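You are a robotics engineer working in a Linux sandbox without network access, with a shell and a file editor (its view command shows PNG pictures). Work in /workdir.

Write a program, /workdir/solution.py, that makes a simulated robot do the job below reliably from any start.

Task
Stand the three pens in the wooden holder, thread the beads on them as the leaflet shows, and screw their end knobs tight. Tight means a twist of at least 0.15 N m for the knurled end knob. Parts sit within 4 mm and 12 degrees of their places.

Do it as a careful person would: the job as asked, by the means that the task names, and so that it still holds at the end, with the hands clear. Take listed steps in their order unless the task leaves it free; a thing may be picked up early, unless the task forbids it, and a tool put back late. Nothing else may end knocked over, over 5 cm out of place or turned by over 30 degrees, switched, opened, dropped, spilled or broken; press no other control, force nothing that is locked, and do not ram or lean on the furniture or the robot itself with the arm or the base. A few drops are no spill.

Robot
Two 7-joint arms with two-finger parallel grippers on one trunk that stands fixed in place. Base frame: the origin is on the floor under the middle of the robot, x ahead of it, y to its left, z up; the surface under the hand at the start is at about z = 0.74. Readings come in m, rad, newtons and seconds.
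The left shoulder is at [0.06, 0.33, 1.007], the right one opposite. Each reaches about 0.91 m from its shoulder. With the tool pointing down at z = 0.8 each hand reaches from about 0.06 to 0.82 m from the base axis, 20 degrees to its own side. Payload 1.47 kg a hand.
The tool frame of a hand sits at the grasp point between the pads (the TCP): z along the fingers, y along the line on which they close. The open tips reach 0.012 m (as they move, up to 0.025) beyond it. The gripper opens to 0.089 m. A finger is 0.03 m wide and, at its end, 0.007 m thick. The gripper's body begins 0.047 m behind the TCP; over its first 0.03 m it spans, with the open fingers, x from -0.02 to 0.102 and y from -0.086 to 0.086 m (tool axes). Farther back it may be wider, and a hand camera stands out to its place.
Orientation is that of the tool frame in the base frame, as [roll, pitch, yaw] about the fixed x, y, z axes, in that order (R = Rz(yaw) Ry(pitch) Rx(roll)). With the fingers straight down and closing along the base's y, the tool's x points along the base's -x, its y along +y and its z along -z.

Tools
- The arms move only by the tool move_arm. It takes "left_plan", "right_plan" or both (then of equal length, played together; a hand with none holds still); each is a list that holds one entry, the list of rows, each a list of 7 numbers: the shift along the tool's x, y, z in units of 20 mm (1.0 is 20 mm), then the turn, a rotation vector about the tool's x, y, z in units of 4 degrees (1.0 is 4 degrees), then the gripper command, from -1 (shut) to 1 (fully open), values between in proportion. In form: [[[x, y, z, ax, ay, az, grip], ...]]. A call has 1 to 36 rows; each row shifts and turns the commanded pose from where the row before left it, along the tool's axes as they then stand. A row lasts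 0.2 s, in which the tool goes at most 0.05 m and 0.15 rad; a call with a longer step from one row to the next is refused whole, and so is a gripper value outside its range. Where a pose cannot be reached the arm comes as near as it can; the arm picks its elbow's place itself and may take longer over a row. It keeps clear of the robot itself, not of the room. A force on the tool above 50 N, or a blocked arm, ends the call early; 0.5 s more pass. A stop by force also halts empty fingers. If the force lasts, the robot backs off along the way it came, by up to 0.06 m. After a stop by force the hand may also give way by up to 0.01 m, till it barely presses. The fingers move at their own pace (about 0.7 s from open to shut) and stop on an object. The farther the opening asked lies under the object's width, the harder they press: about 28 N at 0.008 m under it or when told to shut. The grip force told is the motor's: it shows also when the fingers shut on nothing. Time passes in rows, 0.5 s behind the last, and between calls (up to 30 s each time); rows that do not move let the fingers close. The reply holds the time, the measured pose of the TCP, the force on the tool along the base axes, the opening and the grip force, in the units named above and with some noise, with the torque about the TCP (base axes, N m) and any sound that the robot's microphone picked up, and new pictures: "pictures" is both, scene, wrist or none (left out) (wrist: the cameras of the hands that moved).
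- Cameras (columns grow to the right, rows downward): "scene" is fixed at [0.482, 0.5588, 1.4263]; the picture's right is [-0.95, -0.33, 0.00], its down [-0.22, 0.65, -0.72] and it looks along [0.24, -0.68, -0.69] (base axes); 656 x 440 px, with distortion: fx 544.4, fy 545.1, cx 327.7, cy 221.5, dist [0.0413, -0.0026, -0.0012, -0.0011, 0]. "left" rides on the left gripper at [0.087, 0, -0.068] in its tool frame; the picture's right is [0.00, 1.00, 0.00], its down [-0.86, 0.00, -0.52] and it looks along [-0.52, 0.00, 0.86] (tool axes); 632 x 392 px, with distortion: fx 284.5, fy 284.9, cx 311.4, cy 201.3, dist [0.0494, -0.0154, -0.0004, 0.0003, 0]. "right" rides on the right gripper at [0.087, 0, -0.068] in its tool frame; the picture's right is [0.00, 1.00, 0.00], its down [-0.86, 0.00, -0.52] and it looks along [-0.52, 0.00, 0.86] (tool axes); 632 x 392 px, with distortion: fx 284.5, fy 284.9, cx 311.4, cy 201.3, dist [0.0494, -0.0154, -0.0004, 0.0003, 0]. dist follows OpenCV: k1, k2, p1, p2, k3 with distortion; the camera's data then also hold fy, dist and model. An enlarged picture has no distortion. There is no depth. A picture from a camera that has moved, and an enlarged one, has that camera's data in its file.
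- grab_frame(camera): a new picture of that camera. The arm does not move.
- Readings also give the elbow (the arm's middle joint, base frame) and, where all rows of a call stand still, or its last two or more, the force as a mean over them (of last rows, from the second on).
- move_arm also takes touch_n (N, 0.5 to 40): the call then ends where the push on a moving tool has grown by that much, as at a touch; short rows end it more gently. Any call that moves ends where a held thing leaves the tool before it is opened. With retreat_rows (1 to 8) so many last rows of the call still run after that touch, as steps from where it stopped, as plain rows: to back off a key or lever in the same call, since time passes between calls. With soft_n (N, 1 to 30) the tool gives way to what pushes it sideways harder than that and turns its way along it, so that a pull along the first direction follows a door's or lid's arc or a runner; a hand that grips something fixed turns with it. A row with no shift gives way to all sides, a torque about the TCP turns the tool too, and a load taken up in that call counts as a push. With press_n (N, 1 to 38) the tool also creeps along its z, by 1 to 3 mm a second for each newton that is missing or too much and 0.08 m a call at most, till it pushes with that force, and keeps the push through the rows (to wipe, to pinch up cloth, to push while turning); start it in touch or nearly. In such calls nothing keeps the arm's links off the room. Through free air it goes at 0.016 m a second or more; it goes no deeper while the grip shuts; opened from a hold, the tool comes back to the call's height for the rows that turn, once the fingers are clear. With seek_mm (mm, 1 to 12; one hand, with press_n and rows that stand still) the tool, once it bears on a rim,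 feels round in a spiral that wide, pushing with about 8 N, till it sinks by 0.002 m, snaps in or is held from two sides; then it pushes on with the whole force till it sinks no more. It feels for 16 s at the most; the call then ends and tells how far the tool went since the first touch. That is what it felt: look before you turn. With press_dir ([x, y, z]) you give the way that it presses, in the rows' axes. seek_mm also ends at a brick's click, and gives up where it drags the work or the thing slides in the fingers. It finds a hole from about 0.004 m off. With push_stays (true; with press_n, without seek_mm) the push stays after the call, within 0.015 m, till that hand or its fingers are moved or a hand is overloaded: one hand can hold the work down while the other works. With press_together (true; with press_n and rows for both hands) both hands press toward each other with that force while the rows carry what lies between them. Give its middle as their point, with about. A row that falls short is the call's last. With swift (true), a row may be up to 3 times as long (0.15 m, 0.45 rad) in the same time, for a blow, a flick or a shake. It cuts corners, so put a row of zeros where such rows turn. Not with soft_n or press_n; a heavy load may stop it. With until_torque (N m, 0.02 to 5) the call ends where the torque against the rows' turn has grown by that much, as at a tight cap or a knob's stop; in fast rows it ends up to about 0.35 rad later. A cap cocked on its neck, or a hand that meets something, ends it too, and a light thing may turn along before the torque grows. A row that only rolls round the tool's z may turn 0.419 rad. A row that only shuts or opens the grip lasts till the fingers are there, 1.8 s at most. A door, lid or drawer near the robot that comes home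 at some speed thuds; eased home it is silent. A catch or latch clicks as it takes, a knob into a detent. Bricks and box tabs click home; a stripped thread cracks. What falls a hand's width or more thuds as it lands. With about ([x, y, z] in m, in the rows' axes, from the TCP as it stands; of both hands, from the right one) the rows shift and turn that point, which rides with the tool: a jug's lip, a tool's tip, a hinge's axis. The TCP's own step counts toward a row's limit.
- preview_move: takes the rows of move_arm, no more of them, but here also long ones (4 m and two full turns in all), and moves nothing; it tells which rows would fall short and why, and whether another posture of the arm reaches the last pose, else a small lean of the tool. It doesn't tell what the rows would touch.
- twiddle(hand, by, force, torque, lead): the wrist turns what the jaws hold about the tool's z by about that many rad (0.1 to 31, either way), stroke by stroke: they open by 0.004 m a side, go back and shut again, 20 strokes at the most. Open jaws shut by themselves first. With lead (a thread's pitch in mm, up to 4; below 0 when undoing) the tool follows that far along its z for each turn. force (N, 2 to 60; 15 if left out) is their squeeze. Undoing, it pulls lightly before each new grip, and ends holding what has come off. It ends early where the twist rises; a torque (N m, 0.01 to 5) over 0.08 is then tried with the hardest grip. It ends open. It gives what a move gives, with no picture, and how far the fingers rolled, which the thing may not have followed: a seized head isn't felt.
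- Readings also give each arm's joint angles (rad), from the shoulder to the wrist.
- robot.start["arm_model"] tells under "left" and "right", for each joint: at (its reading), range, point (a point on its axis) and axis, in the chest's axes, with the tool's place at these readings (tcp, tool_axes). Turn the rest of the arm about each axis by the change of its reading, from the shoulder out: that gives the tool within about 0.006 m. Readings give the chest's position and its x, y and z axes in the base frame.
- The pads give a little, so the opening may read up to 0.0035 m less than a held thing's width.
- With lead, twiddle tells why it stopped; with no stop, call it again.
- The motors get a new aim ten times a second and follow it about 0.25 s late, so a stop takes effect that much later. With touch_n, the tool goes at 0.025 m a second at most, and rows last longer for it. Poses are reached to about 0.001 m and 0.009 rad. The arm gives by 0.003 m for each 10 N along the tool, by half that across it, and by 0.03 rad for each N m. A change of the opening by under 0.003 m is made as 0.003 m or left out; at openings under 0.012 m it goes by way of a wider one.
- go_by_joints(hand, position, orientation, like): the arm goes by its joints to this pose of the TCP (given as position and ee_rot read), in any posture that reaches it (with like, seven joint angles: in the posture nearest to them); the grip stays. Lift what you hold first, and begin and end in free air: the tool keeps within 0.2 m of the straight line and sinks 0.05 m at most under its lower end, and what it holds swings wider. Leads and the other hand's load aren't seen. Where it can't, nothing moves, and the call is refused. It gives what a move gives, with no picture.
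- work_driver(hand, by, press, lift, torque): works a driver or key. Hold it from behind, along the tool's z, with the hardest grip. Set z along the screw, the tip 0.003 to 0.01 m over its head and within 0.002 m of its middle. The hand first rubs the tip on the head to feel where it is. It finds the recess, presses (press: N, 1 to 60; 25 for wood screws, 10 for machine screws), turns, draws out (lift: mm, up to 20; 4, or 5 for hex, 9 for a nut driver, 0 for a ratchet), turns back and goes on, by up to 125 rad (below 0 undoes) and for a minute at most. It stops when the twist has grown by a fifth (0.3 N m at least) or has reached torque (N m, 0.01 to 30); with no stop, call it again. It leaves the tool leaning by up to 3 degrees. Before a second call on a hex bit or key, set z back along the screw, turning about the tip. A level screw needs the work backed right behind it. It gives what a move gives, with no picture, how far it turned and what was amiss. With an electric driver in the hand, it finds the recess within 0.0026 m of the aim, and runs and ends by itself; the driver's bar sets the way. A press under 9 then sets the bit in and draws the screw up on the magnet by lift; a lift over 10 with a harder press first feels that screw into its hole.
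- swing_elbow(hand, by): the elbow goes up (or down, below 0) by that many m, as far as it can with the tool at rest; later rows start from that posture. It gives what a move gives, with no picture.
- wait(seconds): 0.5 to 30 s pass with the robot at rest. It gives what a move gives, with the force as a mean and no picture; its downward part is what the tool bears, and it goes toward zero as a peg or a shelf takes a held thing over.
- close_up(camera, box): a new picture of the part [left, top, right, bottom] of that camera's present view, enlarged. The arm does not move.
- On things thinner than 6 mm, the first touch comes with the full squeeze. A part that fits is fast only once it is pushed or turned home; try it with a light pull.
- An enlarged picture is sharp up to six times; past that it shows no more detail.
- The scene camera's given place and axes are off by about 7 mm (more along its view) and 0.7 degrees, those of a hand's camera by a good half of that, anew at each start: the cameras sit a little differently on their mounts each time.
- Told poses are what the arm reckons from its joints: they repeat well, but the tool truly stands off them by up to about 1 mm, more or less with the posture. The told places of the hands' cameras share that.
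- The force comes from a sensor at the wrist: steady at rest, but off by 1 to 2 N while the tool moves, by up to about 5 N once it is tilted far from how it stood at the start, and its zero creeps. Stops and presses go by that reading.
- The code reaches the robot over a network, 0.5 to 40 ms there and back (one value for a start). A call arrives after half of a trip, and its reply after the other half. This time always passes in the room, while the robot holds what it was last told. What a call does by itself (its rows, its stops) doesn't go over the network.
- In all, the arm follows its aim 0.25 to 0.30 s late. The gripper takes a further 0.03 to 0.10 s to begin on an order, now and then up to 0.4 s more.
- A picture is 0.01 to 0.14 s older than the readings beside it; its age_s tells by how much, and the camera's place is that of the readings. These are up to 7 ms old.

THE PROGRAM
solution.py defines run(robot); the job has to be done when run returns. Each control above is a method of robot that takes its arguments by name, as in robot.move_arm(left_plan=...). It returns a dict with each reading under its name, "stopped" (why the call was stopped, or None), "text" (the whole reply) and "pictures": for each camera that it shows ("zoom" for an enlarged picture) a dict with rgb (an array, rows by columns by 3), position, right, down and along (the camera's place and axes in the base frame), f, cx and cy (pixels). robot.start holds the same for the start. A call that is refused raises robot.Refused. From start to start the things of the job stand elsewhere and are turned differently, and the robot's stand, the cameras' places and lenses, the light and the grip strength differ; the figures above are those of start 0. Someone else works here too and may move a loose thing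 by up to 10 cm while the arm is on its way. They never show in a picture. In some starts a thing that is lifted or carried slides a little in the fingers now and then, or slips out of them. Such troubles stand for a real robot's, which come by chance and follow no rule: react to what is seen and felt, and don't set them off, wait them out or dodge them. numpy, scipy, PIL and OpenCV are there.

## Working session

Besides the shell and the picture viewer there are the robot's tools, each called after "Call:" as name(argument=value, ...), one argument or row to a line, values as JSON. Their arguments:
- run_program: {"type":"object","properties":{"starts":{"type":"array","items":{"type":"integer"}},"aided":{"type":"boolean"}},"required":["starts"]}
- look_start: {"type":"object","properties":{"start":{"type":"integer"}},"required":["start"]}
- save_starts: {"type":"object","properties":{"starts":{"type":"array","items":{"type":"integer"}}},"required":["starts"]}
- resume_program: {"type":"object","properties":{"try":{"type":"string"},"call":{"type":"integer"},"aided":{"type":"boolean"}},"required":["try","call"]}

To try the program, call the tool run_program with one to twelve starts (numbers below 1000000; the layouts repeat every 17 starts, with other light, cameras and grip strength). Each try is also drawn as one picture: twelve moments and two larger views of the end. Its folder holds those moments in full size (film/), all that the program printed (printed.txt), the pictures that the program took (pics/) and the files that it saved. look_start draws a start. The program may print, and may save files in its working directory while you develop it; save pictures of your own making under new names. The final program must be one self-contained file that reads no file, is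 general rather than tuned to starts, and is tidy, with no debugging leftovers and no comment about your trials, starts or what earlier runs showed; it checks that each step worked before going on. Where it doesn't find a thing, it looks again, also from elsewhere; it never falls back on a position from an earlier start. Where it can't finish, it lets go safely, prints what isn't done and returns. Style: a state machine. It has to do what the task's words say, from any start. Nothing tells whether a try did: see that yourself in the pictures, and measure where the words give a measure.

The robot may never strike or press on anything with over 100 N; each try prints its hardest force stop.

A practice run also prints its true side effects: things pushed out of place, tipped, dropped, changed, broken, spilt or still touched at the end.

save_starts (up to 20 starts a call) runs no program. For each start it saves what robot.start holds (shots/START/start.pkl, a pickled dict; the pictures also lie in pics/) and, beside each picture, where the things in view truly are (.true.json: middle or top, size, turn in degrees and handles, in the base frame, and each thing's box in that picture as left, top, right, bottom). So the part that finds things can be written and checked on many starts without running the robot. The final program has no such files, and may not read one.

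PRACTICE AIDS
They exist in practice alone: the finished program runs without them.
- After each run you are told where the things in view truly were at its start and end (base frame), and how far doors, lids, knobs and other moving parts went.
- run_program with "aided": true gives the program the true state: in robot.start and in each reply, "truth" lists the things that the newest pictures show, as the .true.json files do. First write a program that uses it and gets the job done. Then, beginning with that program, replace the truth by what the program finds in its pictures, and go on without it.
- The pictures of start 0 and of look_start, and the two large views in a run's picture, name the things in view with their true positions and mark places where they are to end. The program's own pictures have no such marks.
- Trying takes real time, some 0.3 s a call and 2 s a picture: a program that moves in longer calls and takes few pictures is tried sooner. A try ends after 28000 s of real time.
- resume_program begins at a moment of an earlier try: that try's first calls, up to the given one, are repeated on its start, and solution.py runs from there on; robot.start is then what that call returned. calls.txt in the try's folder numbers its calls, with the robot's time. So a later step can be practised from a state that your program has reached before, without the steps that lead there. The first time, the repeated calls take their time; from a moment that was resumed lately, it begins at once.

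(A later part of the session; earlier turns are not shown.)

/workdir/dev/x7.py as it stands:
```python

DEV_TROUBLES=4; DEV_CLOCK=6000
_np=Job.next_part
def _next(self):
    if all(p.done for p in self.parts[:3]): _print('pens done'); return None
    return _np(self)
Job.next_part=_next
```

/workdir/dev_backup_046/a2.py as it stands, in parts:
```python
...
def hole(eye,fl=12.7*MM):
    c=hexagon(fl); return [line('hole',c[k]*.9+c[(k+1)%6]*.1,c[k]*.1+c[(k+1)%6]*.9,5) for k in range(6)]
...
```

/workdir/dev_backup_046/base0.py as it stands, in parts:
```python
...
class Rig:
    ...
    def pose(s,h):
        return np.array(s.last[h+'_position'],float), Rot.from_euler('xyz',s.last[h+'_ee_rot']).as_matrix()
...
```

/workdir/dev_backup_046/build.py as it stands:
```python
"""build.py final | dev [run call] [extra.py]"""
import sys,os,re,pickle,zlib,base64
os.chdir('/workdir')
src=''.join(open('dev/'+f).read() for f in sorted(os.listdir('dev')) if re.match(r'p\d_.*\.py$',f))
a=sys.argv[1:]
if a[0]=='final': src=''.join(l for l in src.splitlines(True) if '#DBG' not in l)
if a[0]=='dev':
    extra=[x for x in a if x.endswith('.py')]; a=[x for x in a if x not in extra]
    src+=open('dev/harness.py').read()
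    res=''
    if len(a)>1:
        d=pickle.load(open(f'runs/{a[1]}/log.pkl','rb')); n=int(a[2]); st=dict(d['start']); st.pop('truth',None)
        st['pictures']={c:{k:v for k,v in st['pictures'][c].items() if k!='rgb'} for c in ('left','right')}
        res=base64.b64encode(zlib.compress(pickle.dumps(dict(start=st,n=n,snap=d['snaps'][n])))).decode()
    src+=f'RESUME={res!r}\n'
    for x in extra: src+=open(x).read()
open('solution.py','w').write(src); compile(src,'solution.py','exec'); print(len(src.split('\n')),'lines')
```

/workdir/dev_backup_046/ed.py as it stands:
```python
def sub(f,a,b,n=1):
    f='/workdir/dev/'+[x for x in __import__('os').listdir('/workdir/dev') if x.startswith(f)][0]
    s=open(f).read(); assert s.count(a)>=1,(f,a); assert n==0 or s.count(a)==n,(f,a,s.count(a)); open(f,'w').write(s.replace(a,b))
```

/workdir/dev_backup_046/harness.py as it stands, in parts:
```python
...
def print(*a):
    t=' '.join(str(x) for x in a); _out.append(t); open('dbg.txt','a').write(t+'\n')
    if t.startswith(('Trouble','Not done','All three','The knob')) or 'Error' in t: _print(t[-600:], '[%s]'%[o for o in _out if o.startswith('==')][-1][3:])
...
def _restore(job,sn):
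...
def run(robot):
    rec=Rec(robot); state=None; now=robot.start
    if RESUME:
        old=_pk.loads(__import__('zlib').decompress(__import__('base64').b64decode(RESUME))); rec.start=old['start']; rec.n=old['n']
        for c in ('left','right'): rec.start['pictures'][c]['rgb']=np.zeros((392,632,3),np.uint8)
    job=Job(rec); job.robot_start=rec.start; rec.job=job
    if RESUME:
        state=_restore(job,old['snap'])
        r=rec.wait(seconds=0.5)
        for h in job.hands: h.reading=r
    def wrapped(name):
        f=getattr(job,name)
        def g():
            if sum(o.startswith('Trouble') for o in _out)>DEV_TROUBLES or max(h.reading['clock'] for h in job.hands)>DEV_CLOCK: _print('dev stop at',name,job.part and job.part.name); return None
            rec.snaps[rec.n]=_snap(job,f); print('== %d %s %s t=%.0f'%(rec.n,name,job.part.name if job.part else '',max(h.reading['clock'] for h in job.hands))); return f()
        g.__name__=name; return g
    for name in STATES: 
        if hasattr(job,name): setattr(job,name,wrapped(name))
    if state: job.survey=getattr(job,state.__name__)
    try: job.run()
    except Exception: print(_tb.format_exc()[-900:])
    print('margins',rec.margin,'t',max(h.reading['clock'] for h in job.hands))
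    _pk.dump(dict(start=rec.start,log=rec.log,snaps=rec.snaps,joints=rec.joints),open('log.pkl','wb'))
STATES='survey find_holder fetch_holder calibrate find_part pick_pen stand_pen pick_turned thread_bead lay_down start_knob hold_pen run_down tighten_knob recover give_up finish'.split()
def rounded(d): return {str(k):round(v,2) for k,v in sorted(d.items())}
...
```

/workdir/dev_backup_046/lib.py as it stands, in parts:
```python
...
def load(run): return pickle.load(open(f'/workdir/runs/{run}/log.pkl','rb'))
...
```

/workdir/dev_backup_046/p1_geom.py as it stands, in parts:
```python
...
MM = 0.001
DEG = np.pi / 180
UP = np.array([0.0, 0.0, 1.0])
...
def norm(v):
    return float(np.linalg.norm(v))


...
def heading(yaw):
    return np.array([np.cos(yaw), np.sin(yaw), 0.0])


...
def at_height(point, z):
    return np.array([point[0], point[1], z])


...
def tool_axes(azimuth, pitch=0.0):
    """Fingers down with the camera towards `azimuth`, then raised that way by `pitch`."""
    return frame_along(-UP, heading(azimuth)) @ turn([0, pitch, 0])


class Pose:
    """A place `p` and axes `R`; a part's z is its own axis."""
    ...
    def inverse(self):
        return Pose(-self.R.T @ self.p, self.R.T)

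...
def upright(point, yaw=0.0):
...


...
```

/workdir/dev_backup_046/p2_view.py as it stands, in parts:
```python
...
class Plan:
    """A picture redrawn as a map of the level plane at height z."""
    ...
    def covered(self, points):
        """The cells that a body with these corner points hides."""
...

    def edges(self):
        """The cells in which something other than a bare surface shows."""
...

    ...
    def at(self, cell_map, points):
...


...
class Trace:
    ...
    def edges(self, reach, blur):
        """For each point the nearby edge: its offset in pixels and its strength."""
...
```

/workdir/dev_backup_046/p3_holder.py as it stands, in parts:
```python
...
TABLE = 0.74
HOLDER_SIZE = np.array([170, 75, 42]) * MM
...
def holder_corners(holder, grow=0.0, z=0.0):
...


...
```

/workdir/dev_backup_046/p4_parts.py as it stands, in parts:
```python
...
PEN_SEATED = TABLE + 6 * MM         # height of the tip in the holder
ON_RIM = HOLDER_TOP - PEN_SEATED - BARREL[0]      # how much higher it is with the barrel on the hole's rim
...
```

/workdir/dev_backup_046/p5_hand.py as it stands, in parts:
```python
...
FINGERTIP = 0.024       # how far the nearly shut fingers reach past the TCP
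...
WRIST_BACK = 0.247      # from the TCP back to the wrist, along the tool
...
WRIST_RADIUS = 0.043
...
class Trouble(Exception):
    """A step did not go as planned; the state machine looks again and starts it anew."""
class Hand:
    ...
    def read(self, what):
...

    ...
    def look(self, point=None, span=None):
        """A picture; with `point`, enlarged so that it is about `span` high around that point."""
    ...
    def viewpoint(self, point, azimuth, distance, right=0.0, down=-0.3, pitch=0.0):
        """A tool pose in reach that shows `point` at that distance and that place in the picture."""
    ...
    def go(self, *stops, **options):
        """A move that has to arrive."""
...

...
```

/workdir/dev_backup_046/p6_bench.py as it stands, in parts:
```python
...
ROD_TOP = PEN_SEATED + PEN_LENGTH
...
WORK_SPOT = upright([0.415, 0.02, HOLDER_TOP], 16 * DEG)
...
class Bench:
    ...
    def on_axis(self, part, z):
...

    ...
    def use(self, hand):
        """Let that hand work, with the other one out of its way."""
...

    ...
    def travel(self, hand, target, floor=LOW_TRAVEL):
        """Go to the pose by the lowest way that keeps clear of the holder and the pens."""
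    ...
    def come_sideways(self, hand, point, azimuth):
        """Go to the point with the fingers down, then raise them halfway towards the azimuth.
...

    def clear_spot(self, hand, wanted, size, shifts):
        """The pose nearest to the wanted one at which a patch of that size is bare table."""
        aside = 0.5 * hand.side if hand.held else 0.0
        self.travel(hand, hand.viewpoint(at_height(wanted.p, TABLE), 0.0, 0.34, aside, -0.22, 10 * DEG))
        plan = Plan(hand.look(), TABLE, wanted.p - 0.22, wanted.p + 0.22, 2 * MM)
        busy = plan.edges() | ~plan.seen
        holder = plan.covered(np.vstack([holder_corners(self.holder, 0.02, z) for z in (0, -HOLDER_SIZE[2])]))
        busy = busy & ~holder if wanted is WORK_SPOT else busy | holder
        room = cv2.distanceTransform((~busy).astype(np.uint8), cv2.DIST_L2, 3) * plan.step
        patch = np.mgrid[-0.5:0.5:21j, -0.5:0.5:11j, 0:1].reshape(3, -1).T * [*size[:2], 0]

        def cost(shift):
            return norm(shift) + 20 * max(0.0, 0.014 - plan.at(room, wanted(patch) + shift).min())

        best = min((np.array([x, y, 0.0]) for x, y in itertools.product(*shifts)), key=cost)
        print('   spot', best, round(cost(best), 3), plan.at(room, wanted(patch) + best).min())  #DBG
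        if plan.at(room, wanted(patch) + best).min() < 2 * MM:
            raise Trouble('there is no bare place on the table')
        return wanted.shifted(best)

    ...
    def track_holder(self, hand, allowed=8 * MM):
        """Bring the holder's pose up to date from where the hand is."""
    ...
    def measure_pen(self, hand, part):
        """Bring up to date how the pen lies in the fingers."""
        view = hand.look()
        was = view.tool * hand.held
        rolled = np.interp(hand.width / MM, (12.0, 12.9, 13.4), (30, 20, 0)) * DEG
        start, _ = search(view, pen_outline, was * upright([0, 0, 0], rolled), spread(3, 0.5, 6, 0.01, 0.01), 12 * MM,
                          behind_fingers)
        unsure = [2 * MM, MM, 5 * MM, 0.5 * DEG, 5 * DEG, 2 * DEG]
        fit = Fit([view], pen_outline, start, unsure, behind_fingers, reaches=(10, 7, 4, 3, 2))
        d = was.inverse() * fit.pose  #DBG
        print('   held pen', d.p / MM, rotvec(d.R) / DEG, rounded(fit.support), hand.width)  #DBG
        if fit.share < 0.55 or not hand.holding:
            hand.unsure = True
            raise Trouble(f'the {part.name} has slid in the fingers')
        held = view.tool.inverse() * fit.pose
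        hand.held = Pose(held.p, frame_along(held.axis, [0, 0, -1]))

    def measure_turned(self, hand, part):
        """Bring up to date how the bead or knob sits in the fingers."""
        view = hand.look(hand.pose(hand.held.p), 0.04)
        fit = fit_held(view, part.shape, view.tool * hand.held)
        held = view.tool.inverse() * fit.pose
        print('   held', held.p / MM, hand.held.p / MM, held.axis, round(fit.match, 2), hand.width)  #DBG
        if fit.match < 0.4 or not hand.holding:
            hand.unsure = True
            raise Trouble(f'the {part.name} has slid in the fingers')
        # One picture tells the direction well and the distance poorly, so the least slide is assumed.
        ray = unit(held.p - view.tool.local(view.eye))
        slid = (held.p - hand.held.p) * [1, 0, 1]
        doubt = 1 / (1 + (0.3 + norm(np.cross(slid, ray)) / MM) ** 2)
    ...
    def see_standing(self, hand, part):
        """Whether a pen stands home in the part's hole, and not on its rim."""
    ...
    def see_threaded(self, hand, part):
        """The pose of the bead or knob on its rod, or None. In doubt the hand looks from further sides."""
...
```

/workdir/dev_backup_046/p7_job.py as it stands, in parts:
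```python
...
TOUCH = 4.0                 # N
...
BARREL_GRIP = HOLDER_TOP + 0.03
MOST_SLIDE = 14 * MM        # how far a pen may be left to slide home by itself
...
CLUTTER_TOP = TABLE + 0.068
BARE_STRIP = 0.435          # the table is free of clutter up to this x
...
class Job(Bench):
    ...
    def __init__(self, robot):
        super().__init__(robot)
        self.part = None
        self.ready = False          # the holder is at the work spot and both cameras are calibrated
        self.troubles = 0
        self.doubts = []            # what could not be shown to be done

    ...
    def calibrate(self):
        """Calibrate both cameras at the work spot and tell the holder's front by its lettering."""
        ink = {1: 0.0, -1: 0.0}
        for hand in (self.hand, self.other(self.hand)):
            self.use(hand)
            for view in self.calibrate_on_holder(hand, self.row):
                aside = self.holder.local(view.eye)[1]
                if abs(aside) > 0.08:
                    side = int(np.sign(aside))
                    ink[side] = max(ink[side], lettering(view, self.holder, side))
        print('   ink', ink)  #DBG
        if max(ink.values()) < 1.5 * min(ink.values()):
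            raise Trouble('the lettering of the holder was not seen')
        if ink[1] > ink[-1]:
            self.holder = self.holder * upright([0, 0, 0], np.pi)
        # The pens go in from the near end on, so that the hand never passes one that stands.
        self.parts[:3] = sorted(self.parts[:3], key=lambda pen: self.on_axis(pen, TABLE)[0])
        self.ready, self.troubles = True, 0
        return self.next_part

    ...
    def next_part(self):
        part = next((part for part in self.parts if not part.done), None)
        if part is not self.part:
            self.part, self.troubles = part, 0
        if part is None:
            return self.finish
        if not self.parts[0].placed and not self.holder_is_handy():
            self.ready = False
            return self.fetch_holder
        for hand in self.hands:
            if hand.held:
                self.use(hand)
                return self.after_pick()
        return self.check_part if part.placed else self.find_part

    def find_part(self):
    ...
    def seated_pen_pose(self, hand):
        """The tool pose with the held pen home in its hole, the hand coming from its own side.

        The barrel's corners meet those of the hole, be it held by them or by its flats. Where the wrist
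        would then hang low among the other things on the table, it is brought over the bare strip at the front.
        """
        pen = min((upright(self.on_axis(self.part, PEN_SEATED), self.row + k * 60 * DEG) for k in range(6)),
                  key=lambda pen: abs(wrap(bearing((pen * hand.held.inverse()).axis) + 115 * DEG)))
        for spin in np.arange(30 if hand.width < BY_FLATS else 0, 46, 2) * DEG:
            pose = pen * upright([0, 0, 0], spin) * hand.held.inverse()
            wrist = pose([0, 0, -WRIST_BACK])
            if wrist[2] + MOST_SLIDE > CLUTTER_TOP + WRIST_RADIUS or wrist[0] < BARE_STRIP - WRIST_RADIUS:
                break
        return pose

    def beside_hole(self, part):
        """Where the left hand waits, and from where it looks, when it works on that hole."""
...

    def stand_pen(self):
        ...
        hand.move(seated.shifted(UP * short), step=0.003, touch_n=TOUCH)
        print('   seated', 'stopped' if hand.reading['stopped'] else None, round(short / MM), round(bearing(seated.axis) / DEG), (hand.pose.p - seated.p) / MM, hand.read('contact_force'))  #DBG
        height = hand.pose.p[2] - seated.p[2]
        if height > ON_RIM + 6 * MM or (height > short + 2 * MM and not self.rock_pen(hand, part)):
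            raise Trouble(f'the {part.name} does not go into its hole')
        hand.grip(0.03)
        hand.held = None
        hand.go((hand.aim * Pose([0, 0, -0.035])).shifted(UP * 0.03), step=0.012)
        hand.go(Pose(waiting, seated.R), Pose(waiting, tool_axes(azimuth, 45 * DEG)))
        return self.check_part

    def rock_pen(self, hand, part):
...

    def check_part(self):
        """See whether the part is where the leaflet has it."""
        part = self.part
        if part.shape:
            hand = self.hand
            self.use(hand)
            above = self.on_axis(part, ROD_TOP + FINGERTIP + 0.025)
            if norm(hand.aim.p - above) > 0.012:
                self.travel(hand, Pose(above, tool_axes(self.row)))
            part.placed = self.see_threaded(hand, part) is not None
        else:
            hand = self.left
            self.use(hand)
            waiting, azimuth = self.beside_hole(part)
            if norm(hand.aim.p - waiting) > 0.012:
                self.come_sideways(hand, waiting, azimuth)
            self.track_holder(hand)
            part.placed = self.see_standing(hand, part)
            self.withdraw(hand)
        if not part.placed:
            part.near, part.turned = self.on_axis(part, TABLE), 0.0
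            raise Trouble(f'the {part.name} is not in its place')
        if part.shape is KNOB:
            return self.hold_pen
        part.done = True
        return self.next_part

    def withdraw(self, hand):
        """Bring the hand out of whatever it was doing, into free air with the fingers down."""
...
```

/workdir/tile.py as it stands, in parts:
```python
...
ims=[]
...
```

```bash
cd /workdir && ls shots | head -40; ls shots/12 shots/12/pics; python - <<'E'
import json,glob
for s in range(17):
    f=glob.glob(f'shots/{s}/pics/*scene*.true.json')
    if not f: continue
    d=json.load(open(f[0])); d=d if isinstance(d,list) else d.get('things',d)
    print(s,[(t['name'][:14],[round(v,2) for v in t.get('centre',t.get('top'))[:2]],[round(v*1000) for v in t['size']]) for t in d if not any(k in t['name'] for k in('bead','knob','holder')) and t.get('centre',t.get('top'))[1]>0.05], [ (round(t['centre'][0],2),round(t['centre'][1],2)) for t in d if 'bead pen' in t['name']])
E
```

```text
0
1
10
11
12
13
14
15
16
2
3
4
5
6
7
8
9
shots/12:
pics
start.pkl

shots/12/pics:
000_left.json
000_left.png
000_left.true.json
000_right.json
000_right.png
000_right.true.json
000_scene.json
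000_scene.png
000_scene.true.json
0 [] [(0.75, 0.17), (0.76, 0.11), (0.75, 0.22)]
1 [] [(0.73, 0.18), (0.74, 0.13), (0.71, 0.24)]
2 [] [(0.71, 0.23), (0.71, 0.17), (0.7, 0.28)]
3 [] [(0.66, 0.15), (0.66, 0.09), (0.66, 0.2)]
4 [] [(0.65, 0.23), (0.65, 0.17), (0.65, 0.28)]
5 [] [(0.64, 0.2), (0.64, 0.14), (0.64, 0.25)]
6 [] [(0.66, 0.09), (0.66, 0.03), (0.66, 0.14)]
7 [] [(0.7, 0.22), (0.69, 0.17), (0.71, 0.28)]
8 [] [(0.68, 0.14), (0.68, 0.09), (0.68, 0.2)]
9 [] [(0.65, 0.24), (0.65, 0.18), (0.65, 0.29)]
10 [] [(0.65, 0.19), (0.66, 0.13), (0.65, 0.25)]
11 [] [(0.61, 0.3), (0.61, 0.24), (0.61, 0.36)]
12 [] [(0.75, 0.14), (0.75, 0.08), (0.76, 0.19)]
13 [] [(0.62, 0.27), (0.6, 0.22), (0.63, 0.33)]
14 [] [(0.69, 0.15), (0.69, 0.1), (0.7, 0.21)]
15 [] [(0.66, 0.24), (0.66, 0.18), (0.66, 0.29)]
16 [] [(0.7, 0.17), (0.7, 0.12), (0.71, 0.23)]
```

```bash
cd /workdir && python tile.py v/a.png 3 0.8 shots/{0,1,2,8,11,12,13,7,16}/pics/000_scene.png
```

```text
(no output)
```

View /workdir/v/a.png

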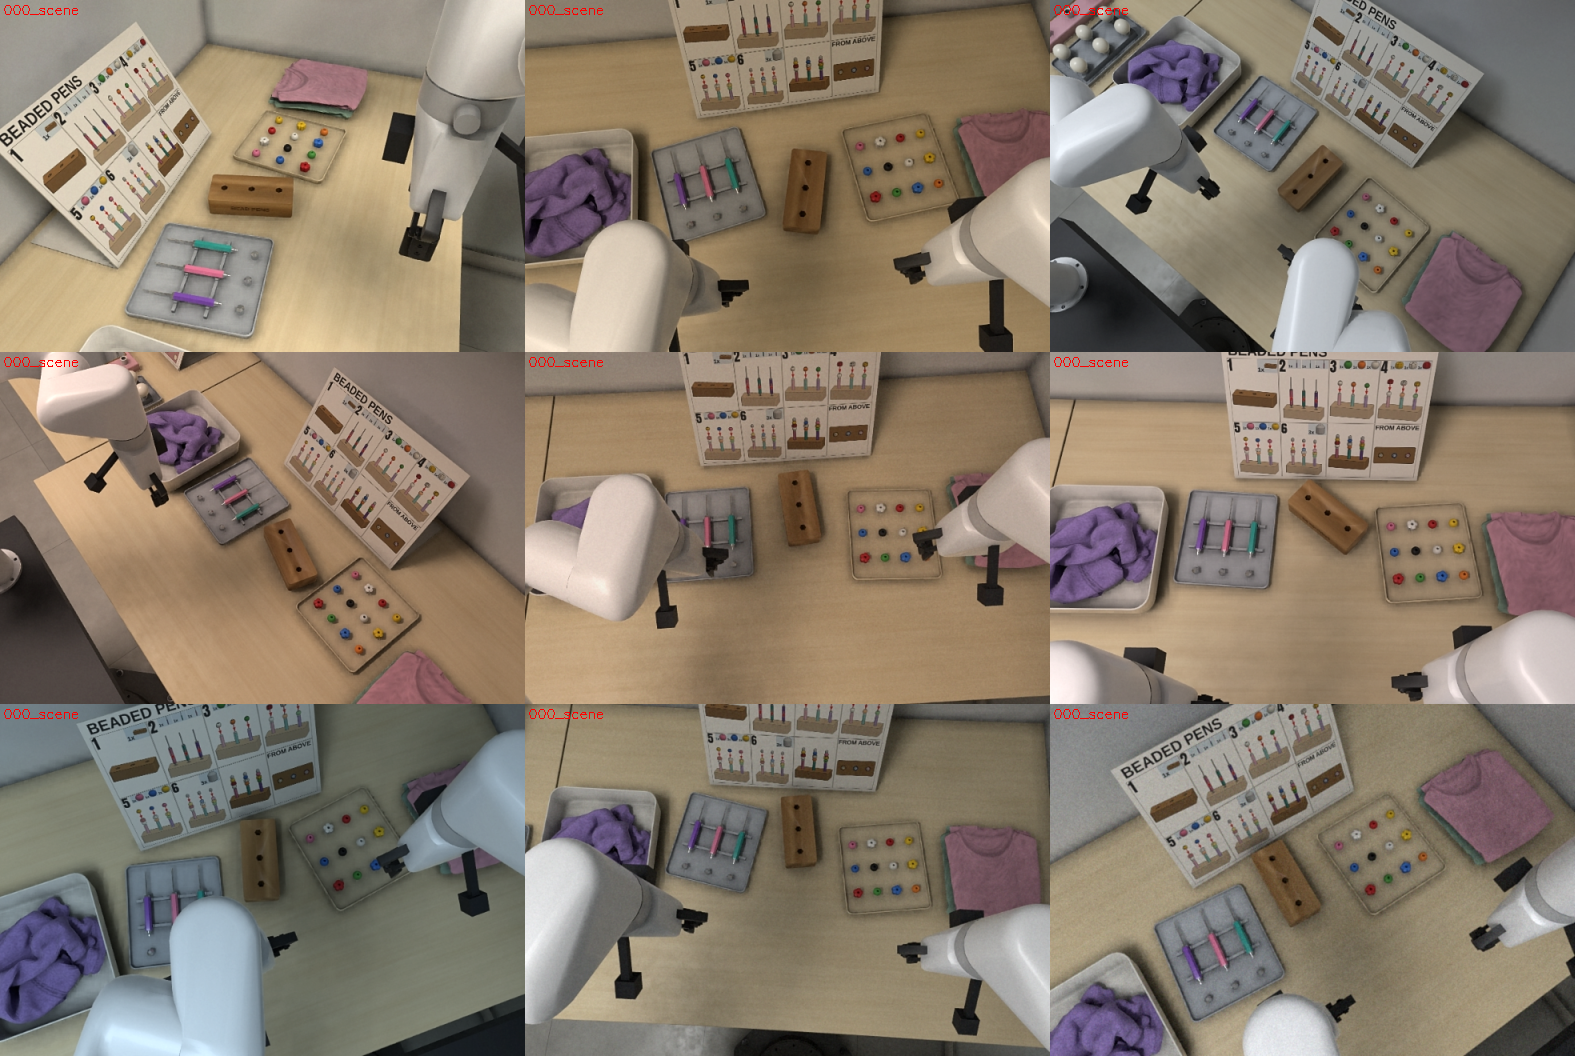

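```bash
cd /workdir && python - <<'E'
exec(open('dev/ed.py').read())
sub('p6','''    def clear_spot(self, hand, wanted, size, shifts):
        """The pose nearest to the wanted one at which a patch of that size is bare table."""
        aside = 0.5 * hand.side if hand.held else 0.0
        self.travel(hand, hand.viewpoint(at_height(wanted.p, TABLE), 0.0, 0.34, aside, -0.22, 10 * DEG))
        plan = Plan(hand.look(), TABLE, wanted.p - 0.22, wanted.p + 0.22, 2 * MM)
        busy = plan.edges() | ~plan.seen
        holder = plan.covered(np.vstack([holder_corners(self.holder, 0.02, z) for z in (0, -HOLDER_SIZE[2])]))
        busy = busy & ~holder if wanted is WORK_SPOT else busy | holder
        room = cv2.distanceTransform((~busy).astype(np.uint8), cv2.DIST_L2, 3) * plan.step
        patch = np.mgrid[-0.5:0.5:21j, -0.5:0.5:11j, 0:1].reshape(3, -1).T * [*size[:2], 0]

        def cost(shift):
            return norm(shift) + 20 * max(0.0, 0.014 - plan.at(room, wanted(patch) + shift).min())

        best = min((np.array([x, y, 0.0]) for x, y in itertools.product(*shifts)), key=cost)
        print('   spot', best, round(cost(best), 3), plan.at(room, wanted(patch) + best).min())  #DBG
        if plan.at(room, wanted(patch) + best).min() < 2 * MM:
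''','''    def room_around(self, hand, point, holder_counts):
        """Look at the table there; gives a function that tells how far some points are from any thing on it."""
        aside = 0.5 * hand.side if hand.held else 0.0
        self.travel(hand, hand.viewpoint(at_height(point, TABLE), 0.0, 0.34, aside, -0.22, 10 * DEG))
        plan = Plan(hand.look(), TABLE, point - 0.22, point + 0.22, 2 * MM)
        busy = plan.edges() | ~plan.seen
        holder = plan.covered(np.vstack([holder_corners(self.holder, 0.02, z) for z in (0, -HOLDER_SIZE[2])]))
        busy = busy | holder if holder_counts else busy & ~holder
        room = cv2.distanceTransform((~busy).astype(np.uint8), cv2.DIST_L2, 3) * plan.step
        cv2.imwrite('room%d.png' % self.left.robot.n, np.hstack([busy * 255, np.clip(room * 2000, 0, 255)]).astype(np.uint8))  #DBG
        return lambda points: plan.at(room, points).min()

    def clear_spot(self, hand, wanted, size, shifts):
        """The pose nearest to the wanted one at which a patch of that size is bare table."""
        room = self.room_around(hand, wanted.p, holder_counts=wanted is not WORK_SPOT)
        patch = wanted(np.mgrid[-0.5:0.5:21j, -0.5:0.5:11j, 0:1].reshape(3, -1).T * [*size[:2], 0])

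        def cost(shift):
            return norm(shift) + 20 * max(0.0, 0.014 - room(patch + shift))

        best = min((np.array([x, y, 0.0]) for x, y in itertools.product(*shifts)), key=cost)
        print('   spot', best, round(cost(best), 3), room(patch + best))  #DBG
        if room(patch + best) < 2 * MM:
''')
sub('p7','''        self.ready = False          # the holder is at the work spot and both cameras are calibrated
''','''        self.ready = False          # the holder is at the work spot and both cameras are calibrated
        self.room = None            # how far points to the left of the holder are from any thing
''')
sub('p7','''        self.ready, self.troubles = True, 0
''','''        self.use(self.left)
        self.room = self.room_around(self.left, self.holder.p + [0.04, 0.22, 0], holder_counts=False)
        for part in self.parts[:3]: print('   room', self.room(self.on_axis(part, 0) - np.outer([0.16, 0.2, WRIST_BACK], heading(self.row - 120 * DEG))))  #DBG
        self.ready, self.troubles = True, 0
''')
sub('p7','''        The barrel's corners meet those of the hole, be it held by them or by its flats. Where the wrist
        would then hang low among the other things on the table, it is brought over the bare strip at the front.
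        """''','''        The barrel's corners meet those of the hole, be it held by them or by its flats. Where the wrist
        would then hang low among the other things on the table, it is turned towards the bare strip at the front.
        """''')
sub('p7','''            wrist = pose([0, 0, -WRIST_BACK])
            if wrist[2] + MOST_SLIDE > CLUTTER_TOP + WRIST_RADIUS or wrist[0] < BARE_STRIP - WRIST_RADIUS:
                break
''','''            body, wrist = pose(np.outer((-0.18, -WRIST_BACK), UP))
            if (wrist[2] + MOST_SLIDE > CLUTTER_TOP + WRIST_RADIUS or wrist[0] < BARE_STRIP - WRIST_RADIUS
                    or self.room([body, wrist]) > WRIST_RADIUS + 0.02):
                break
''')
sub('p7','''        hand.unsure = True
        return False

''','''        hand.unsure = True
        return False

    def feel_for_pen(self):
        """A pen that is not home may lean in its hole; the fingers shut over the hole to take it out."""
        hand, part = self.left, self.part
        waiting, azimuth = self.beside_hole(part)
        axes = tool_axes(azimuth, 76 * DEG)
        grip = Pose(self.on_axis(part, BARREL_GRIP) - 0.005 * axes[:, 2], axes)
        hand.opening, part.placed = 0.046, False
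        hand.go(Pose(waiting, axes), grip * Pose([0, 0, -0.05]))
        hand.go(grip, step=0.005, touch_n=TOUCH + 2)
        hand.grip(0)
        hand.held, hand.unsure = hand.pose.inverse() * upright(self.on_axis(part, PEN_SEATED + ON_RIM)), True
        raise Trouble(f'the {part.name} is not in its place')

''')
sub('p7','''        """See whether the part is where the leaflet has it."""
        part = self.part
        if part.shape:
            hand = self.hand
            self.use(hand)
            above = self.on_axis(part, ROD_TOP + FINGERTIP + 0.025)
            if norm(hand.aim.p - above) > 0.012:
                self.travel(hand, Pose(above, tool_axes(self.row)))
            part.placed = self.see_threaded(hand, part) is not None
        else:
            hand = self.left
            self.use(hand)
            waiting, azimuth = self.beside_hole(part)
            if norm(hand.aim.p - waiting) > 0.012:
                self.come_sideways(hand, waiting, azimuth)
            self.track_holder(hand)
            part.placed = self.see_standing(hand, part)
            self.withdraw(hand)
        if not part.placed:
            part.near, part.turned = self.on_axis(part, TABLE), 0.0
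            raise Trouble(f'the {part.name} is not in its place')
''','''        """See whether the bead or knob is where the leaflet has it."""
        hand, part = self.hand, self.part
        self.use(hand)
        above = self.on_axis(part, ROD_TOP + FINGERTIP + 0.025)
        if norm(hand.aim.p - above) > 0.012:
            self.travel(hand, Pose(above, tool_axes(self.row)))
        if self.see_threaded(hand, part) is None:
            part.placed, part.near, part.turned = False, self.on_axis(part, TABLE), 0.0
            raise Trouble(f'the {part.name} is not in its place')
''')
sub('p7','''    def check_part(self):
''','''    def check_pen(self):
        """See whether the pen stands home in its hole."""
        hand, part = self.left, self.part
        self.use(hand)
        waiting, azimuth = self.beside_hole(part)
        if norm(hand.aim.p - waiting) > 0.012 or not hand.level:
            self.come_sideways(hand, waiting, azimuth)
        self.track_holder(hand)
        if not self.see_standing(hand, part):
            part.near = self.on_axis(part, TABLE)
            return self.feel_for_pen
        self.withdraw(hand)
        part.done = True
        return self.next_part

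    def check_turned(self):
''')
sub('p7','''        hand.go(Pose(waiting, seated.R), Pose(waiting, tool_axes(azimuth, 45 * DEG)))
        return self.check_part
''','''        hand.go(Pose(waiting, seated.R), Pose(waiting, tool_axes(azimuth, 45 * DEG)))
        return self.check_pen
''')
sub('p7','''        return self.check_part if part.placed else self.find_part
''','''        if not part.placed:
            return self.find_part
        return self.check_turned if part.shape else self.check_pen
''')
sub('p7','return self.check_part\n','return self.check_turned\n',2)
s=open('dev/harness.py').read(); s=s.replace("stand_pen pick_turned","stand_pen feel_for_pen pick_turned").replace("        state=_restore(job,old['snap'])\n","        state=_restore(job,old['snap']); job.room=lambda points:0.0\n"); open('dev/harness.py','w').write(s)
E
grep -n check_part dev/p*.py; grep -n "FINGER_BLOCKS" -A3 dev/p2_view.py | head; python dev/build.py dev dev/x7.py
```

```text
7:FINGER_BLOCKS = ((-0.001, 0.010, -0.05, 0.026), (0.0, 0.016, -0.05, 0.006), (0.0, 0.05, -0.06, -0.018))
8-COLOUR_MIX = np.array([[0.33, 0.34, 0.33], [1.1, -1.1, 0.0], [0.45, 0.45, -0.9]], np.float32)
9-
10-
--
106:    for inner, outer, low, high in FINGER_BLOCKS:
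107-        for side in (1, -1):
108-            a = (np.array([-FINGER_HALF_WIDTH, side * (half + inner), low]) - eye) / (rays + 1e-9)
109-            b = (np.array([FINGER_HALF_WIDTH, side * (half + outer), high]) - eye) / (rays + 1e-9)
2212 lines
```

Call:
run_program(
  starts=[2018,17,28,18],
  aided=true,
)

```text
start 2018: the program ran to its end; ended at 253 s after 175 calls; force stops 0; side effects: none; picture: runs/048_start2018/film.png
truly, at the start (base frame, m): wooden pen holder middle [0.779, -0.081, 0.761], turned -130.0 degrees; pink bead pen middle [0.754, 0.135, 0.758], turned -3.0 degrees; white round bead middle [0.709, -0.318, 0.752], turned -86.0 degrees; red flower bead middle [0.642, -0.231, 0.752], turned -86.0 degrees; yellow round bead middle [0.773, -0.359, 0.752], turned -86.0 degrees; teal bead pen middle [0.751, 0.079, 0.758], turned -3.0 degrees; orange round bead middle [0.653, -0.368, 0.752], turned -86.0 degrees; white flower bead middle [0.765, -0.268, 0.752], turned -86.0 degrees; blue round bead middle [0.702, -0.226, 0.752], turned -86.0 degrees; purple bead pen middle [0.757, 0.191, 0.758], turned -3.0 degrees; green round bead middle [0.646, -0.276, 0.752], turned -86.0 degrees; yellow flower bead middle [0.713, -0.364, 0.752], turned -86.0 degrees; pink round bead middle [0.762, -0.221, 0.752], turned -86.0 degrees; knurled end knob middle [0.655, 0.196, 0.752], turned 87.0 degrees; knurled end knob middle [0.652, 0.14, 0.752], turned 87.0 degrees; knurled end knob middle [0.649, 0.084, 0.752], turned 87.0 degrees
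truly, at the end (base frame, m): wooden pen holder middle [0.417, 0.02, 0.761], turned -164.0 degrees; pink bead pen middle [0.472, 0.035, 0.816], turned -104.0 degrees; white round bead middle [0.709, -0.318, 0.752], turned -86.0 degrees; red flower bead middle [0.642, -0.231, 0.752], turned -86.0 degrees; yellow round bead middle [0.773, -0.359, 0.752], turned -86.0 degrees; teal bead pen middle [0.417, 0.019, 0.816], turned -104.0 degrees; orange round bead middle [0.653, -0.368, 0.752], turned -86.0 degrees; white flower bead middle [0.765, -0.268, 0.752], turned -86.0 degrees; blue round bead middle [0.702, -0.226, 0.752], turned -86.0 degrees; purple bead pen middle [0.364, 0.003, 0.816], turned -104.0 degrees; green round bead middle [0.646, -0.276, 0.752], turned -86.0 degrees; yellow flower bead middle [0.713, -0.364, 0.752], turned -86.0 degrees; pink round bead middle [0.762, -0.221, 0.752], turned -86.0 degrees; knurled end knob middle [0.652, 0.14, 0.752], turned 87.0 degrees; knurled end knob middle [0.649, 0.084, 0.752], turned 87.0 degrees; grey pen tray middle [0.732, 0.136, 0.748], turned -93.0 degrees
Trouble: the holes of the holder were not seen well. [13 fetch_holder  t=22]
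Trouble: the holes of the holder were not seen well. [29 fetch_holder  t=46]
pens done

start 17: the program ran to its end; ended at 222 s after 149 calls; force stops 0; side effects: none; picture: runs/048_start17/film.png
truly, at the start (base frame, m): wooden pen holder middle [0.715, -0.034, 0.761], turned -165.0 degrees; pink bead pen middle [0.753, 0.167, 0.758], turned 8.0 degrees; white round bead middle [0.688, -0.26, 0.752], turned -95.0 degrees; red flower bead middle [0.636, -0.164, 0.752], turned -95.0 degrees; yellow round bead middle [0.744, -0.311, 0.752], turned -95.0 degrees; teal bead pen middle [0.761, 0.112, 0.758], turned 8.0 degrees; orange round bead middle [0.624, -0.301, 0.752], turned -95.0 degrees; white flower bead middle [0.752, -0.22, 0.752], turned -95.0 degrees; blue round bead middle [0.696, -0.169, 0.752], turned -95.0 degrees; purple bead pen middle [0.746, 0.223, 0.758], turned 8.0 degrees; green round bead middle [0.632, -0.209, 0.752], turned -95.0 degrees; yellow flower bead middle [0.684, -0.307, 0.752], turned -95.0 degrees; pink round bead middle [0.755, -0.174, 0.752], turned -95.0 degrees; knurled end knob middle [0.645, 0.209, 0.752], turned 98.0 degrees; knurled end knob middle [0.652, 0.154, 0.752], turned 98.0 degrees; knurled end knob middle [0.66, 0.098, 0.752], turned 98.0 degrees
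truly, at the end (base frame, m): wooden pen holder middle [0.415, 0.02, 0.761], turned -164.0 degrees; pink bead pen middle [0.47, 0.036, 0.816], turned -104.0 degrees; white round bead middle [0.688, -0.26, 0.752], turned -95.0 degrees; red flower bead middle [0.636, -0.164, 0.752], turned -95.0 degrees; yellow round bead middle [0.744, -0.311, 0.752], turned -95.0 degrees; teal bead pen middle [0.415, 0.019, 0.816], turned -104.0 degrees; orange round bead middle [0.624, -0.301, 0.752], turned -95.0 degrees; white flower bead middle [0.752, -0.22, 0.752], turned -95.0 degrees; blue round bead middle [0.696, -0.169, 0.752], turned -95.0 degrees; purple bead pen middle [0.361, 0.005, 0.816], turned -104.0 degrees; green round bead middle [0.632, -0.209, 0.752], turned -95.0 degrees; yellow flower bead middle [0.684, -0.307, 0.752], turned -95.0 degrees; pink round bead middle [0.755, -0.174, 0.752], turned -95.0 degrees; knurled end knob middle [0.652, 0.154, 0.752], turned 98.0 degrees; knurled end knob middle [0.66, 0.098, 0.752], turned 98.0 degrees; grey pen tray middle [0.732, 0.164, 0.748], turned -82.0 degrees
pens done

start 28: the program ran to its end; ended at 224 s after 158 calls; force stops 0; side effects: none; picture: runs/048_start28/film.png
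truly, at the start (base frame, m): wooden pen holder middle [0.635, 0.086, 0.761], turned -175.0 degrees; pink bead pen middle [0.613, 0.3, 0.758], turned 1.0 degrees; white round bead middle [0.563, -0.15, 0.752], turned -93.0 degrees; red flower bead middle [0.507, -0.055, 0.752], turned -93.0 degrees; yellow round bead middle [0.621, -0.198, 0.752], turned -93.0 degrees; teal bead pen middle [0.614, 0.244, 0.758], turned 1.0 degrees; orange round bead middle [0.501, -0.193, 0.752], turned -93.0 degrees; white flower bead middle [0.625, -0.107, 0.752], turned -93.0 degrees; blue round bead middle [0.567, -0.058, 0.752], turned -93.0 degrees; purple bead pen middle [0.612, 0.356, 0.758], turned 1.0 degrees; green round bead middle [0.505, -0.101, 0.752], turned -93.0 degrees; yellow flower bead middle [0.561, -0.196, 0.752], turned -93.0 degrees; pink round bead middle [0.627, -0.06, 0.752], turned -93.0 degrees; knurled end knob middle [0.51, 0.354, 0.752], turned 91.0 degrees; knurled end knob middle [0.511, 0.298, 0.752], turned 91.0 degrees; knurled end knob middle [0.512, 0.242, 0.752], turned 91.0 degrees
truly, at the end (base frame, m): wooden pen holder middle [0.415, 0.018, 0.761], turned -164.0 degrees; pink bead pen middle [0.468, 0.035, 0.816], turned -104.0 degrees; white round bead middle [0.563, -0.15, 0.752], turned -93.0 degrees; red flower bead middle [0.507, -0.055, 0.752], turned -93.0 degrees; yellow round bead middle [0.621, -0.198, 0.752], turned -93.0 degrees; teal bead pen middle [0.416, 0.018, 0.816], turned -104.0 degrees; orange round bead middle [0.501, -0.193, 0.752], turned -93.0 degrees; white flower bead middle [0.625, -0.107, 0.752], turned -93.0 degrees; blue round bead middle [0.567, -0.058, 0.752], turned -93.0 degrees; purple bead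 pen middle [0.362, 0.003, 0.816], turned -104.0 degrees; green round bead middle [0.505, -0.101, 0.752], turned -93.0 degrees; yellow flower bead middle [0.561, -0.196, 0.752], turned -93.0 degrees; pink round bead middle [0.627, -0.06, 0.752], turned -93.0 degrees; knurled end knob middle [0.51, 0.354, 0.752], turned 91.0 degrees; knurled end knob middle [0.512, 0.242, 0.752], turned 91.0 degrees; grey pen tray middle [0.591, 0.299, 0.748], turned -89.0 degrees
pens done

start 18: the program ran to its end; ended at 239 s after 164 calls; force stops 0; side effects: none; picture: runs/048_start18/film.png
truly, at the start (base frame, m): wooden pen holder middle [0.66, -0.028, 0.761], turned -13.0 degrees; pink bead pen middle [0.727, 0.181, 0.758], turned 12.0 degrees; white round bead middle [0.703, -0.259, 0.752], turned -84.0 degrees; red flower bead middle [0.634, -0.174, 0.752], turned -84.0 degrees; yellow round bead middle [0.768, -0.298, 0.752], turned -84.0 degrees; teal bead pen middle [0.738, 0.126, 0.758], turned 12.0 degrees; orange round bead middle [0.649, -0.311, 0.752], turned -84.0 degrees; white flower bead middle [0.758, -0.207, 0.752], turned -84.0 degrees; blue round bead middle [0.693, -0.167, 0.752], turned -84.0 degrees; purple bead pen middle [0.715, 0.236, 0.758], turned 12.0 degrees; green round bead middle [0.639, -0.22, 0.752], turned -84.0 degrees; yellow flower bead middle [0.709, -0.305, 0.752], turned -84.0 degrees; pink round bead middle [0.753, -0.16, 0.752], turned -84.0 degrees; knurled end knob middle [0.615, 0.215, 0.752], turned 102.0 degrees; knurled end knob middle [0.627, 0.16, 0.752], turned 102.0 degrees; knurled end knob middle [0.639, 0.105, 0.752], turned 102.0 degrees
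truly, at the end (base frame, m): wooden pen holder middle [0.416, 0.018, 0.761], turned 16.0 degrees; pink bead pen middle [0.363, 0.002, 0.816], turned -104.0 degrees; white round bead middle [0.703, -0.259, 0.752], turned -84.0 degrees; red flower bead middle [0.634, -0.174, 0.752], turned -84.0 degrees; yellow round bead middle [0.768, -0.298, 0.752], turned -84.0 degrees; teal bead pen middle [0.416, 0.018, 0.816], turned -104.0 degrees; orange round bead middle [0.649, -0.311, 0.752], turned -84.0 degrees; white flower bead middle [0.758, -0.207, 0.752], turned -84.0 degrees; blue round bead middle [0.693, -0.167, 0.752], turned -84.0 degrees; purple bead pen middle [0.471, 0.035, 0.816], turned -104.0 degrees; green round bead middle [0.639, -0.22, 0.752], turned -84.0 degrees; yellow flower bead middle [0.709, -0.305, 0.752], turned -84.0 degrees; pink round bead middle [0.753, -0.16, 0.752], turned -84.0 degrees; knurled end knob middle [0.627, 0.16, 0.752], turned 102.0 degrees; knurled end knob middle [0.639, 0.105, 0.752], turned 102.0 degrees; grey pen tray middle [0.705, 0.177, 0.748], turned -78.0 degrees
Trouble: the holder was moved. [12 fetch_holder  t=19]
pens done
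```

```bash
cd /workdir && for r in runs/048_*; do echo $r; grep -E "room|seated|standing|calibration|Trouble|margins|moved" $r/dbg.txt | cut -c1-210; done; python tile.py v/a.png 2 1.5 $(for r in runs/048_*; do ls -t $r/room*.png | sort -V | tail -1; done)
```

```text
runs/048_start17
   calibration right 5 (array([ -4.697,   1.901, -10.179]), array([ 0.024, -0.074,  0.113]), array([ 0.715, -0.034,  0.782]), 0.06)
   calibration right 5 (array([ -4.945,   2.176, -10.169]), array([0.107, 0.019, 0.122]), array([0.415, 0.021, 0.782]), 0.11)
   calibration left 4 (array([ 0.999, -0.208,  0.866]), array([-0.272, -0.248,  0.073]), array([0.415, 0.02 , 0.782]), 0.05)
   room 0.0718374
   room 0.10976541
   room 0.057989888
   seated None 14 -104 [-0.872 -0.241 13.424] [0.2, -1.5, -0.4]
   standing [-0.006 -0.245  0.243] {'barrel': 0.95, 'collar': 0.89, 'end': 0.54, 'rod': 0.89} [-0.288 -0.449 24.536] {'barrel': 0.7, 'collar': 0.44, 'end': 0.52, 'rod': 0.96}
   seated None 14 -104 [-0.84  -0.249 13.587] [0.7, -2.2, -0.7]
   standing [-0.552 -0.503  0.661] {'barrel': 0.94, 'collar': 0.93, 'end': 0.31, 'rod': 0.92} [-0.353 -0.45  23.026] {'barrel': 0.72, 'collar': 0.36, 'end': 0.37, 'rod': 1.0}
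   seated stopped 14 -98 [ 0.057 -0.351 22.695] [0.6, -1.5, -0.6]
   standing [-0.299  0.165 -0.259] {'barrel': 0.97, 'collar': 0.92, 'end': 0.91, 'rod': 0.96} [ 1.162  0.264 21.284] {'barrel': 0.66, 'collar': 0.26, 'end': 0.18, 'rod': 0.3}
   standing [ 0.007  0.593 -0.501] {'barrel': 0.98, 'collar': 0.94, 'end': 0.4, 'rod': 0.92} [ 0.127  0.245 22.991] {'barrel': 0.74, 'collar': 0.22, 'end': 0.46, 'rod': 0.97}
margins {'left elbow': (0.453, 100, 'stand_pen/come_sideways'), 'left': (0.2, 'q7', 110, 'stand_pen'), 'right elbow': (0.469, 1, 'survey/park'), 'right': (0.03, 'q7', 7, 'survey/park')} t 222.4
runs/048_start18
   calibration right 5 (array([ 1.823,  1.715, -3.832]), array([0.222, 0.073, 0.073]), array([ 0.66 , -0.028,  0.782]), 0.21)
   holder moved 94.6
Trouble: the holder was moved.
   calibration right 3 (array([ 0.039,  1.778, -3.73 ]), array([ 0.254, -0.111,  0.031]), array([ 0.753, -0.041,  0.782]), 0.04)
   holder moved 1.5
   holder moved 3.4
   calibration right 5 (array([ 2.485,  1.726, -3.529]), array([ 0.278, -0.116,  0.051]), array([0.417, 0.021, 0.782]), 0.06)
   calibration left 4 (array([0.734, 2.371, 1.121]), array([ 0.524, -0.219, -0.312]), array([0.416, 0.021, 0.782]), 0.13)
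   room 0.06567073
   room 0.10032815
   room 0.05330094
   holder moved 2.4
   seated stopped 1 -104 [-0.479 -0.11  22.459] [0.2, 0.1, -0.2]
   standing [-0.671 -0.108 -1.399] {'barrel': 0.98, 'collar': 0.87, 'end': 0.77, 'rod': 0.89} [-2.252  0.789 16.735] {'barrel': 0.38, 'collar': 0.32, 'end': 0.32, 'rod': 0.36}
   holder moved 3.3
   standing [-0.012  0.685 -0.203] {'barrel': 0.92, 'collar': 0.91, 'end': 0.59, 'rod': 0.88} [ 0.206  0.81  19.033] {'barrel': 0.68, 'collar': 0.36, 'end': 0.22, 'rod': 0.88}
   seated None 14 -103 [ 0.245 -0.386 13.283] [-0.1, -0.5, 0.2]
   standing [-0.125 -0.409 -0.022] {'barrel': 0.93, 'collar': 0.85, 'end': 0.38, 'rod': 0.9} [-0.394 -0.41  24.114] {'barrel': 0.66, 'collar': 0.25, 'end': 0.18, 'rod': 0.99}
   seated stopped 0 -103 [ 0.02   0.583 22.057] [-0.5, -0.5, 0.1]
   standing [ 0.305  0.504 -2.696] {'barrel': 0.85, 'collar': 0.87, 'end': 0.75, 'rod': 0.85} [ 0.529  0.578 17.411] {'barrel': 0.75, 'collar': 0.3, 'end': 0.38, 'rod': 0.48}
   holder moved 1.5
   standing [ 0.304  0.307 -1.972] {'barrel': 0.9, 'collar': 0.79, 'end': 0.47, 'rod': 0.87} [ 0.164  0.143 21.82 ] {'barrel': 0.67, 'collar': 0.22, 'end': 0.33, 'rod': 0.94}
margins {'left elbow': (0.459, 118, 'stand_pen'), 'left': (0.25, 'q7', 125, 'stand_pen'), 'right elbow': (0.328, 6, 'survey/park'), 'right': (0.71, 'q7', 1, 'survey/park')} t 238.7
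runs/048_start2018
   calibration right 3 (array([  -0.346, -371.373, -145.903]), array([-0.088,  0.299, -0.184]), array([1.189, 0.101, 0.796]), 0.65)
Trouble: the holes of the holder were not seen well.
   calibration right 3 None
Trouble: the holes of the holder were not seen well.
   calibration right 3 (array([ 0.087, -1.169,  2.88 ]), array([-0.224, -0.205, -0.035]), array([ 0.779, -0.08 ,  0.782]), 0.04)
   holder moved 1.8
   calibration right 5 (array([ 1.52 , -1.11 ,  2.711]), array([-0.255, -0.28 , -0.021]), array([0.417, 0.02 , 0.782]), 0.1)
   calibration left 4 (array([ 4.745, -0.75 , -1.159]), array([ 0.409, -0.531, -0.131]), array([0.416, 0.02 , 0.782]), 0.07)
   room 0.07508688
   room 0.092913255
   room 0.035066847
   holder moved 1.9
   seated None 14 -104 [-0.287 -0.005 13.639] [0.0, -0.4, -0.2]
   standing [-0.507 -0.055  0.728] {'barrel': 0.91, 'collar': 0.91, 'end': 0.51, 'rod': 0.9} [-0.058  0.533 17.69 ] {'barrel': 0.69, 'collar': 0.21, 'end': 0.21, 'rod': 0.76}
   seated None 14 -104 [-0.387 -0.255 14.49 ] [0.8, -0.2, 0.3]
   standing [-0.272 -0.437  0.57 ] {'barrel': 0.93, 'collar': 0.93, 'end': 0.21, 'rod': 0.93} [-0.253 -0.296 20.887] {'barrel': 0.7, 'collar': 0.15, 'end': 0.25, 'rod': 0.99}
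   seated stopped 14 -96 [ 0.268 -0.087 17.619] [1.0, -0.3, 1.1]
   standing [-0.112  0.081 -1.145] {'barrel': 0.96, 'collar': 0.88, 'end': 0.73, 'rod': 0.93} [ 0.302 -0.004 23.505] {'barrel': 0.64, 'collar': 0.16, 'end': 0.15, 'rod': 0.68}
   standing [-0.279  0.579  0.397] {'barrel': 0.99, 'collar': 0.83, 'end': 0.37, 'rod': 0.95} [ 0.02   0.359 22.382] {'barrel': 0.71, 'collar': 0.25, 'end': 0.27, 'rod': 0.99}
margins {'left elbow': (0.469, 128, 'stand_pen'), 'left': (0.16, 'q7', 106, 'stand_pen'), 'right elbow': (0.331, 74, 'calibrate/use/park'), 'right': (-0.01, 'q7', 6, 'survey/park')} t 252.6
runs/048_start28
   calibration left 5 (array([ 0.336,  1.235, -2.44 ]), array([-0.009,  0.246,  0.182]), array([0.635, 0.086, 0.782]), 0.11)
   calibration left 4 (array([ 0.619,  1.152, -1.979]), array([-0.006,  0.117,  0.19 ]), array([0.415, 0.02 , 0.782]), 0.05)
   calibration right 5 (array([-5.135, -4.058, -0.893]), array([-0.464,  0.181,  0.08 ]), array([0.415, 0.02 , 0.782]), 0.11)
   room 0.051128488
   room 0.00029843752
   room 0.0
   seated stopped 1 -104 [ 0.371 -0.371 22.229] [2.2, 1.2, 0.9]
   standing [-0.728 -0.297 -0.474] {'barrel': 0.9, 'collar': 0.9, 'end': 0.69, 'rod': 0.6} [-2.41   0.473 20.01 ] {'barrel': 0.64, 'collar': 0.29, 'end': 0.51, 'rod': 0.35}
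   standing [-0.522  0.551 -0.457] {'barrel': 0.97, 'collar': 0.96, 'end': 0.51, 'rod': 0.96} [-0.094  0.049 22.917] {'barrel': 0.67, 'collar': 0.18, 'end': 0.17, 'rod': 0.99}
   seated stopped 2 -104 [-0.202  0.024 21.616] [1.9, 1.5, 1.2]
   standing [-0.492  0.341 -0.622] {'barrel': 0.98, 'collar': 0.87, 'end': 0.65, 'rod': 0.9} [-2.457  0.765 19.029] {'barrel': 0.55, 'collar': 0.28, 'end': 0.45, 'rod': 0.32}
   standing [ 0.078 -0.173 -1.113] {'barrel': 0.91, 'collar': 0.93, 'end': 0.32, 'rod': 0.9} [ 0.101 -0.589 22.797] {'barrel': 0.65, 'collar': 0.25, 'end': 0.15, 'rod': 0.95}
   seated None 1 -104 [0.369 0.719 0.818] [2.0, 1.1, 0.6]
   standing [ 0.17   0.105 -1.122] {'barrel': 0.98, 'collar': 0.9, 'end': 0.57, 'rod': 0.86} [-0.39   0.241 24.488] {'barrel': 0.65, 'collar': 0.27, 'end': 0.23, 'rod': 0.67}
margins {'left elbow': (0.471, 111, 'stand_pen'), 'left': (0.21, 'q7', 3, 'survey/park'), 'right elbow': (0.425, 7, 'survey/park'), 'right': (0.4, 'q7', 8, 'survey/park')} t 223.9
```

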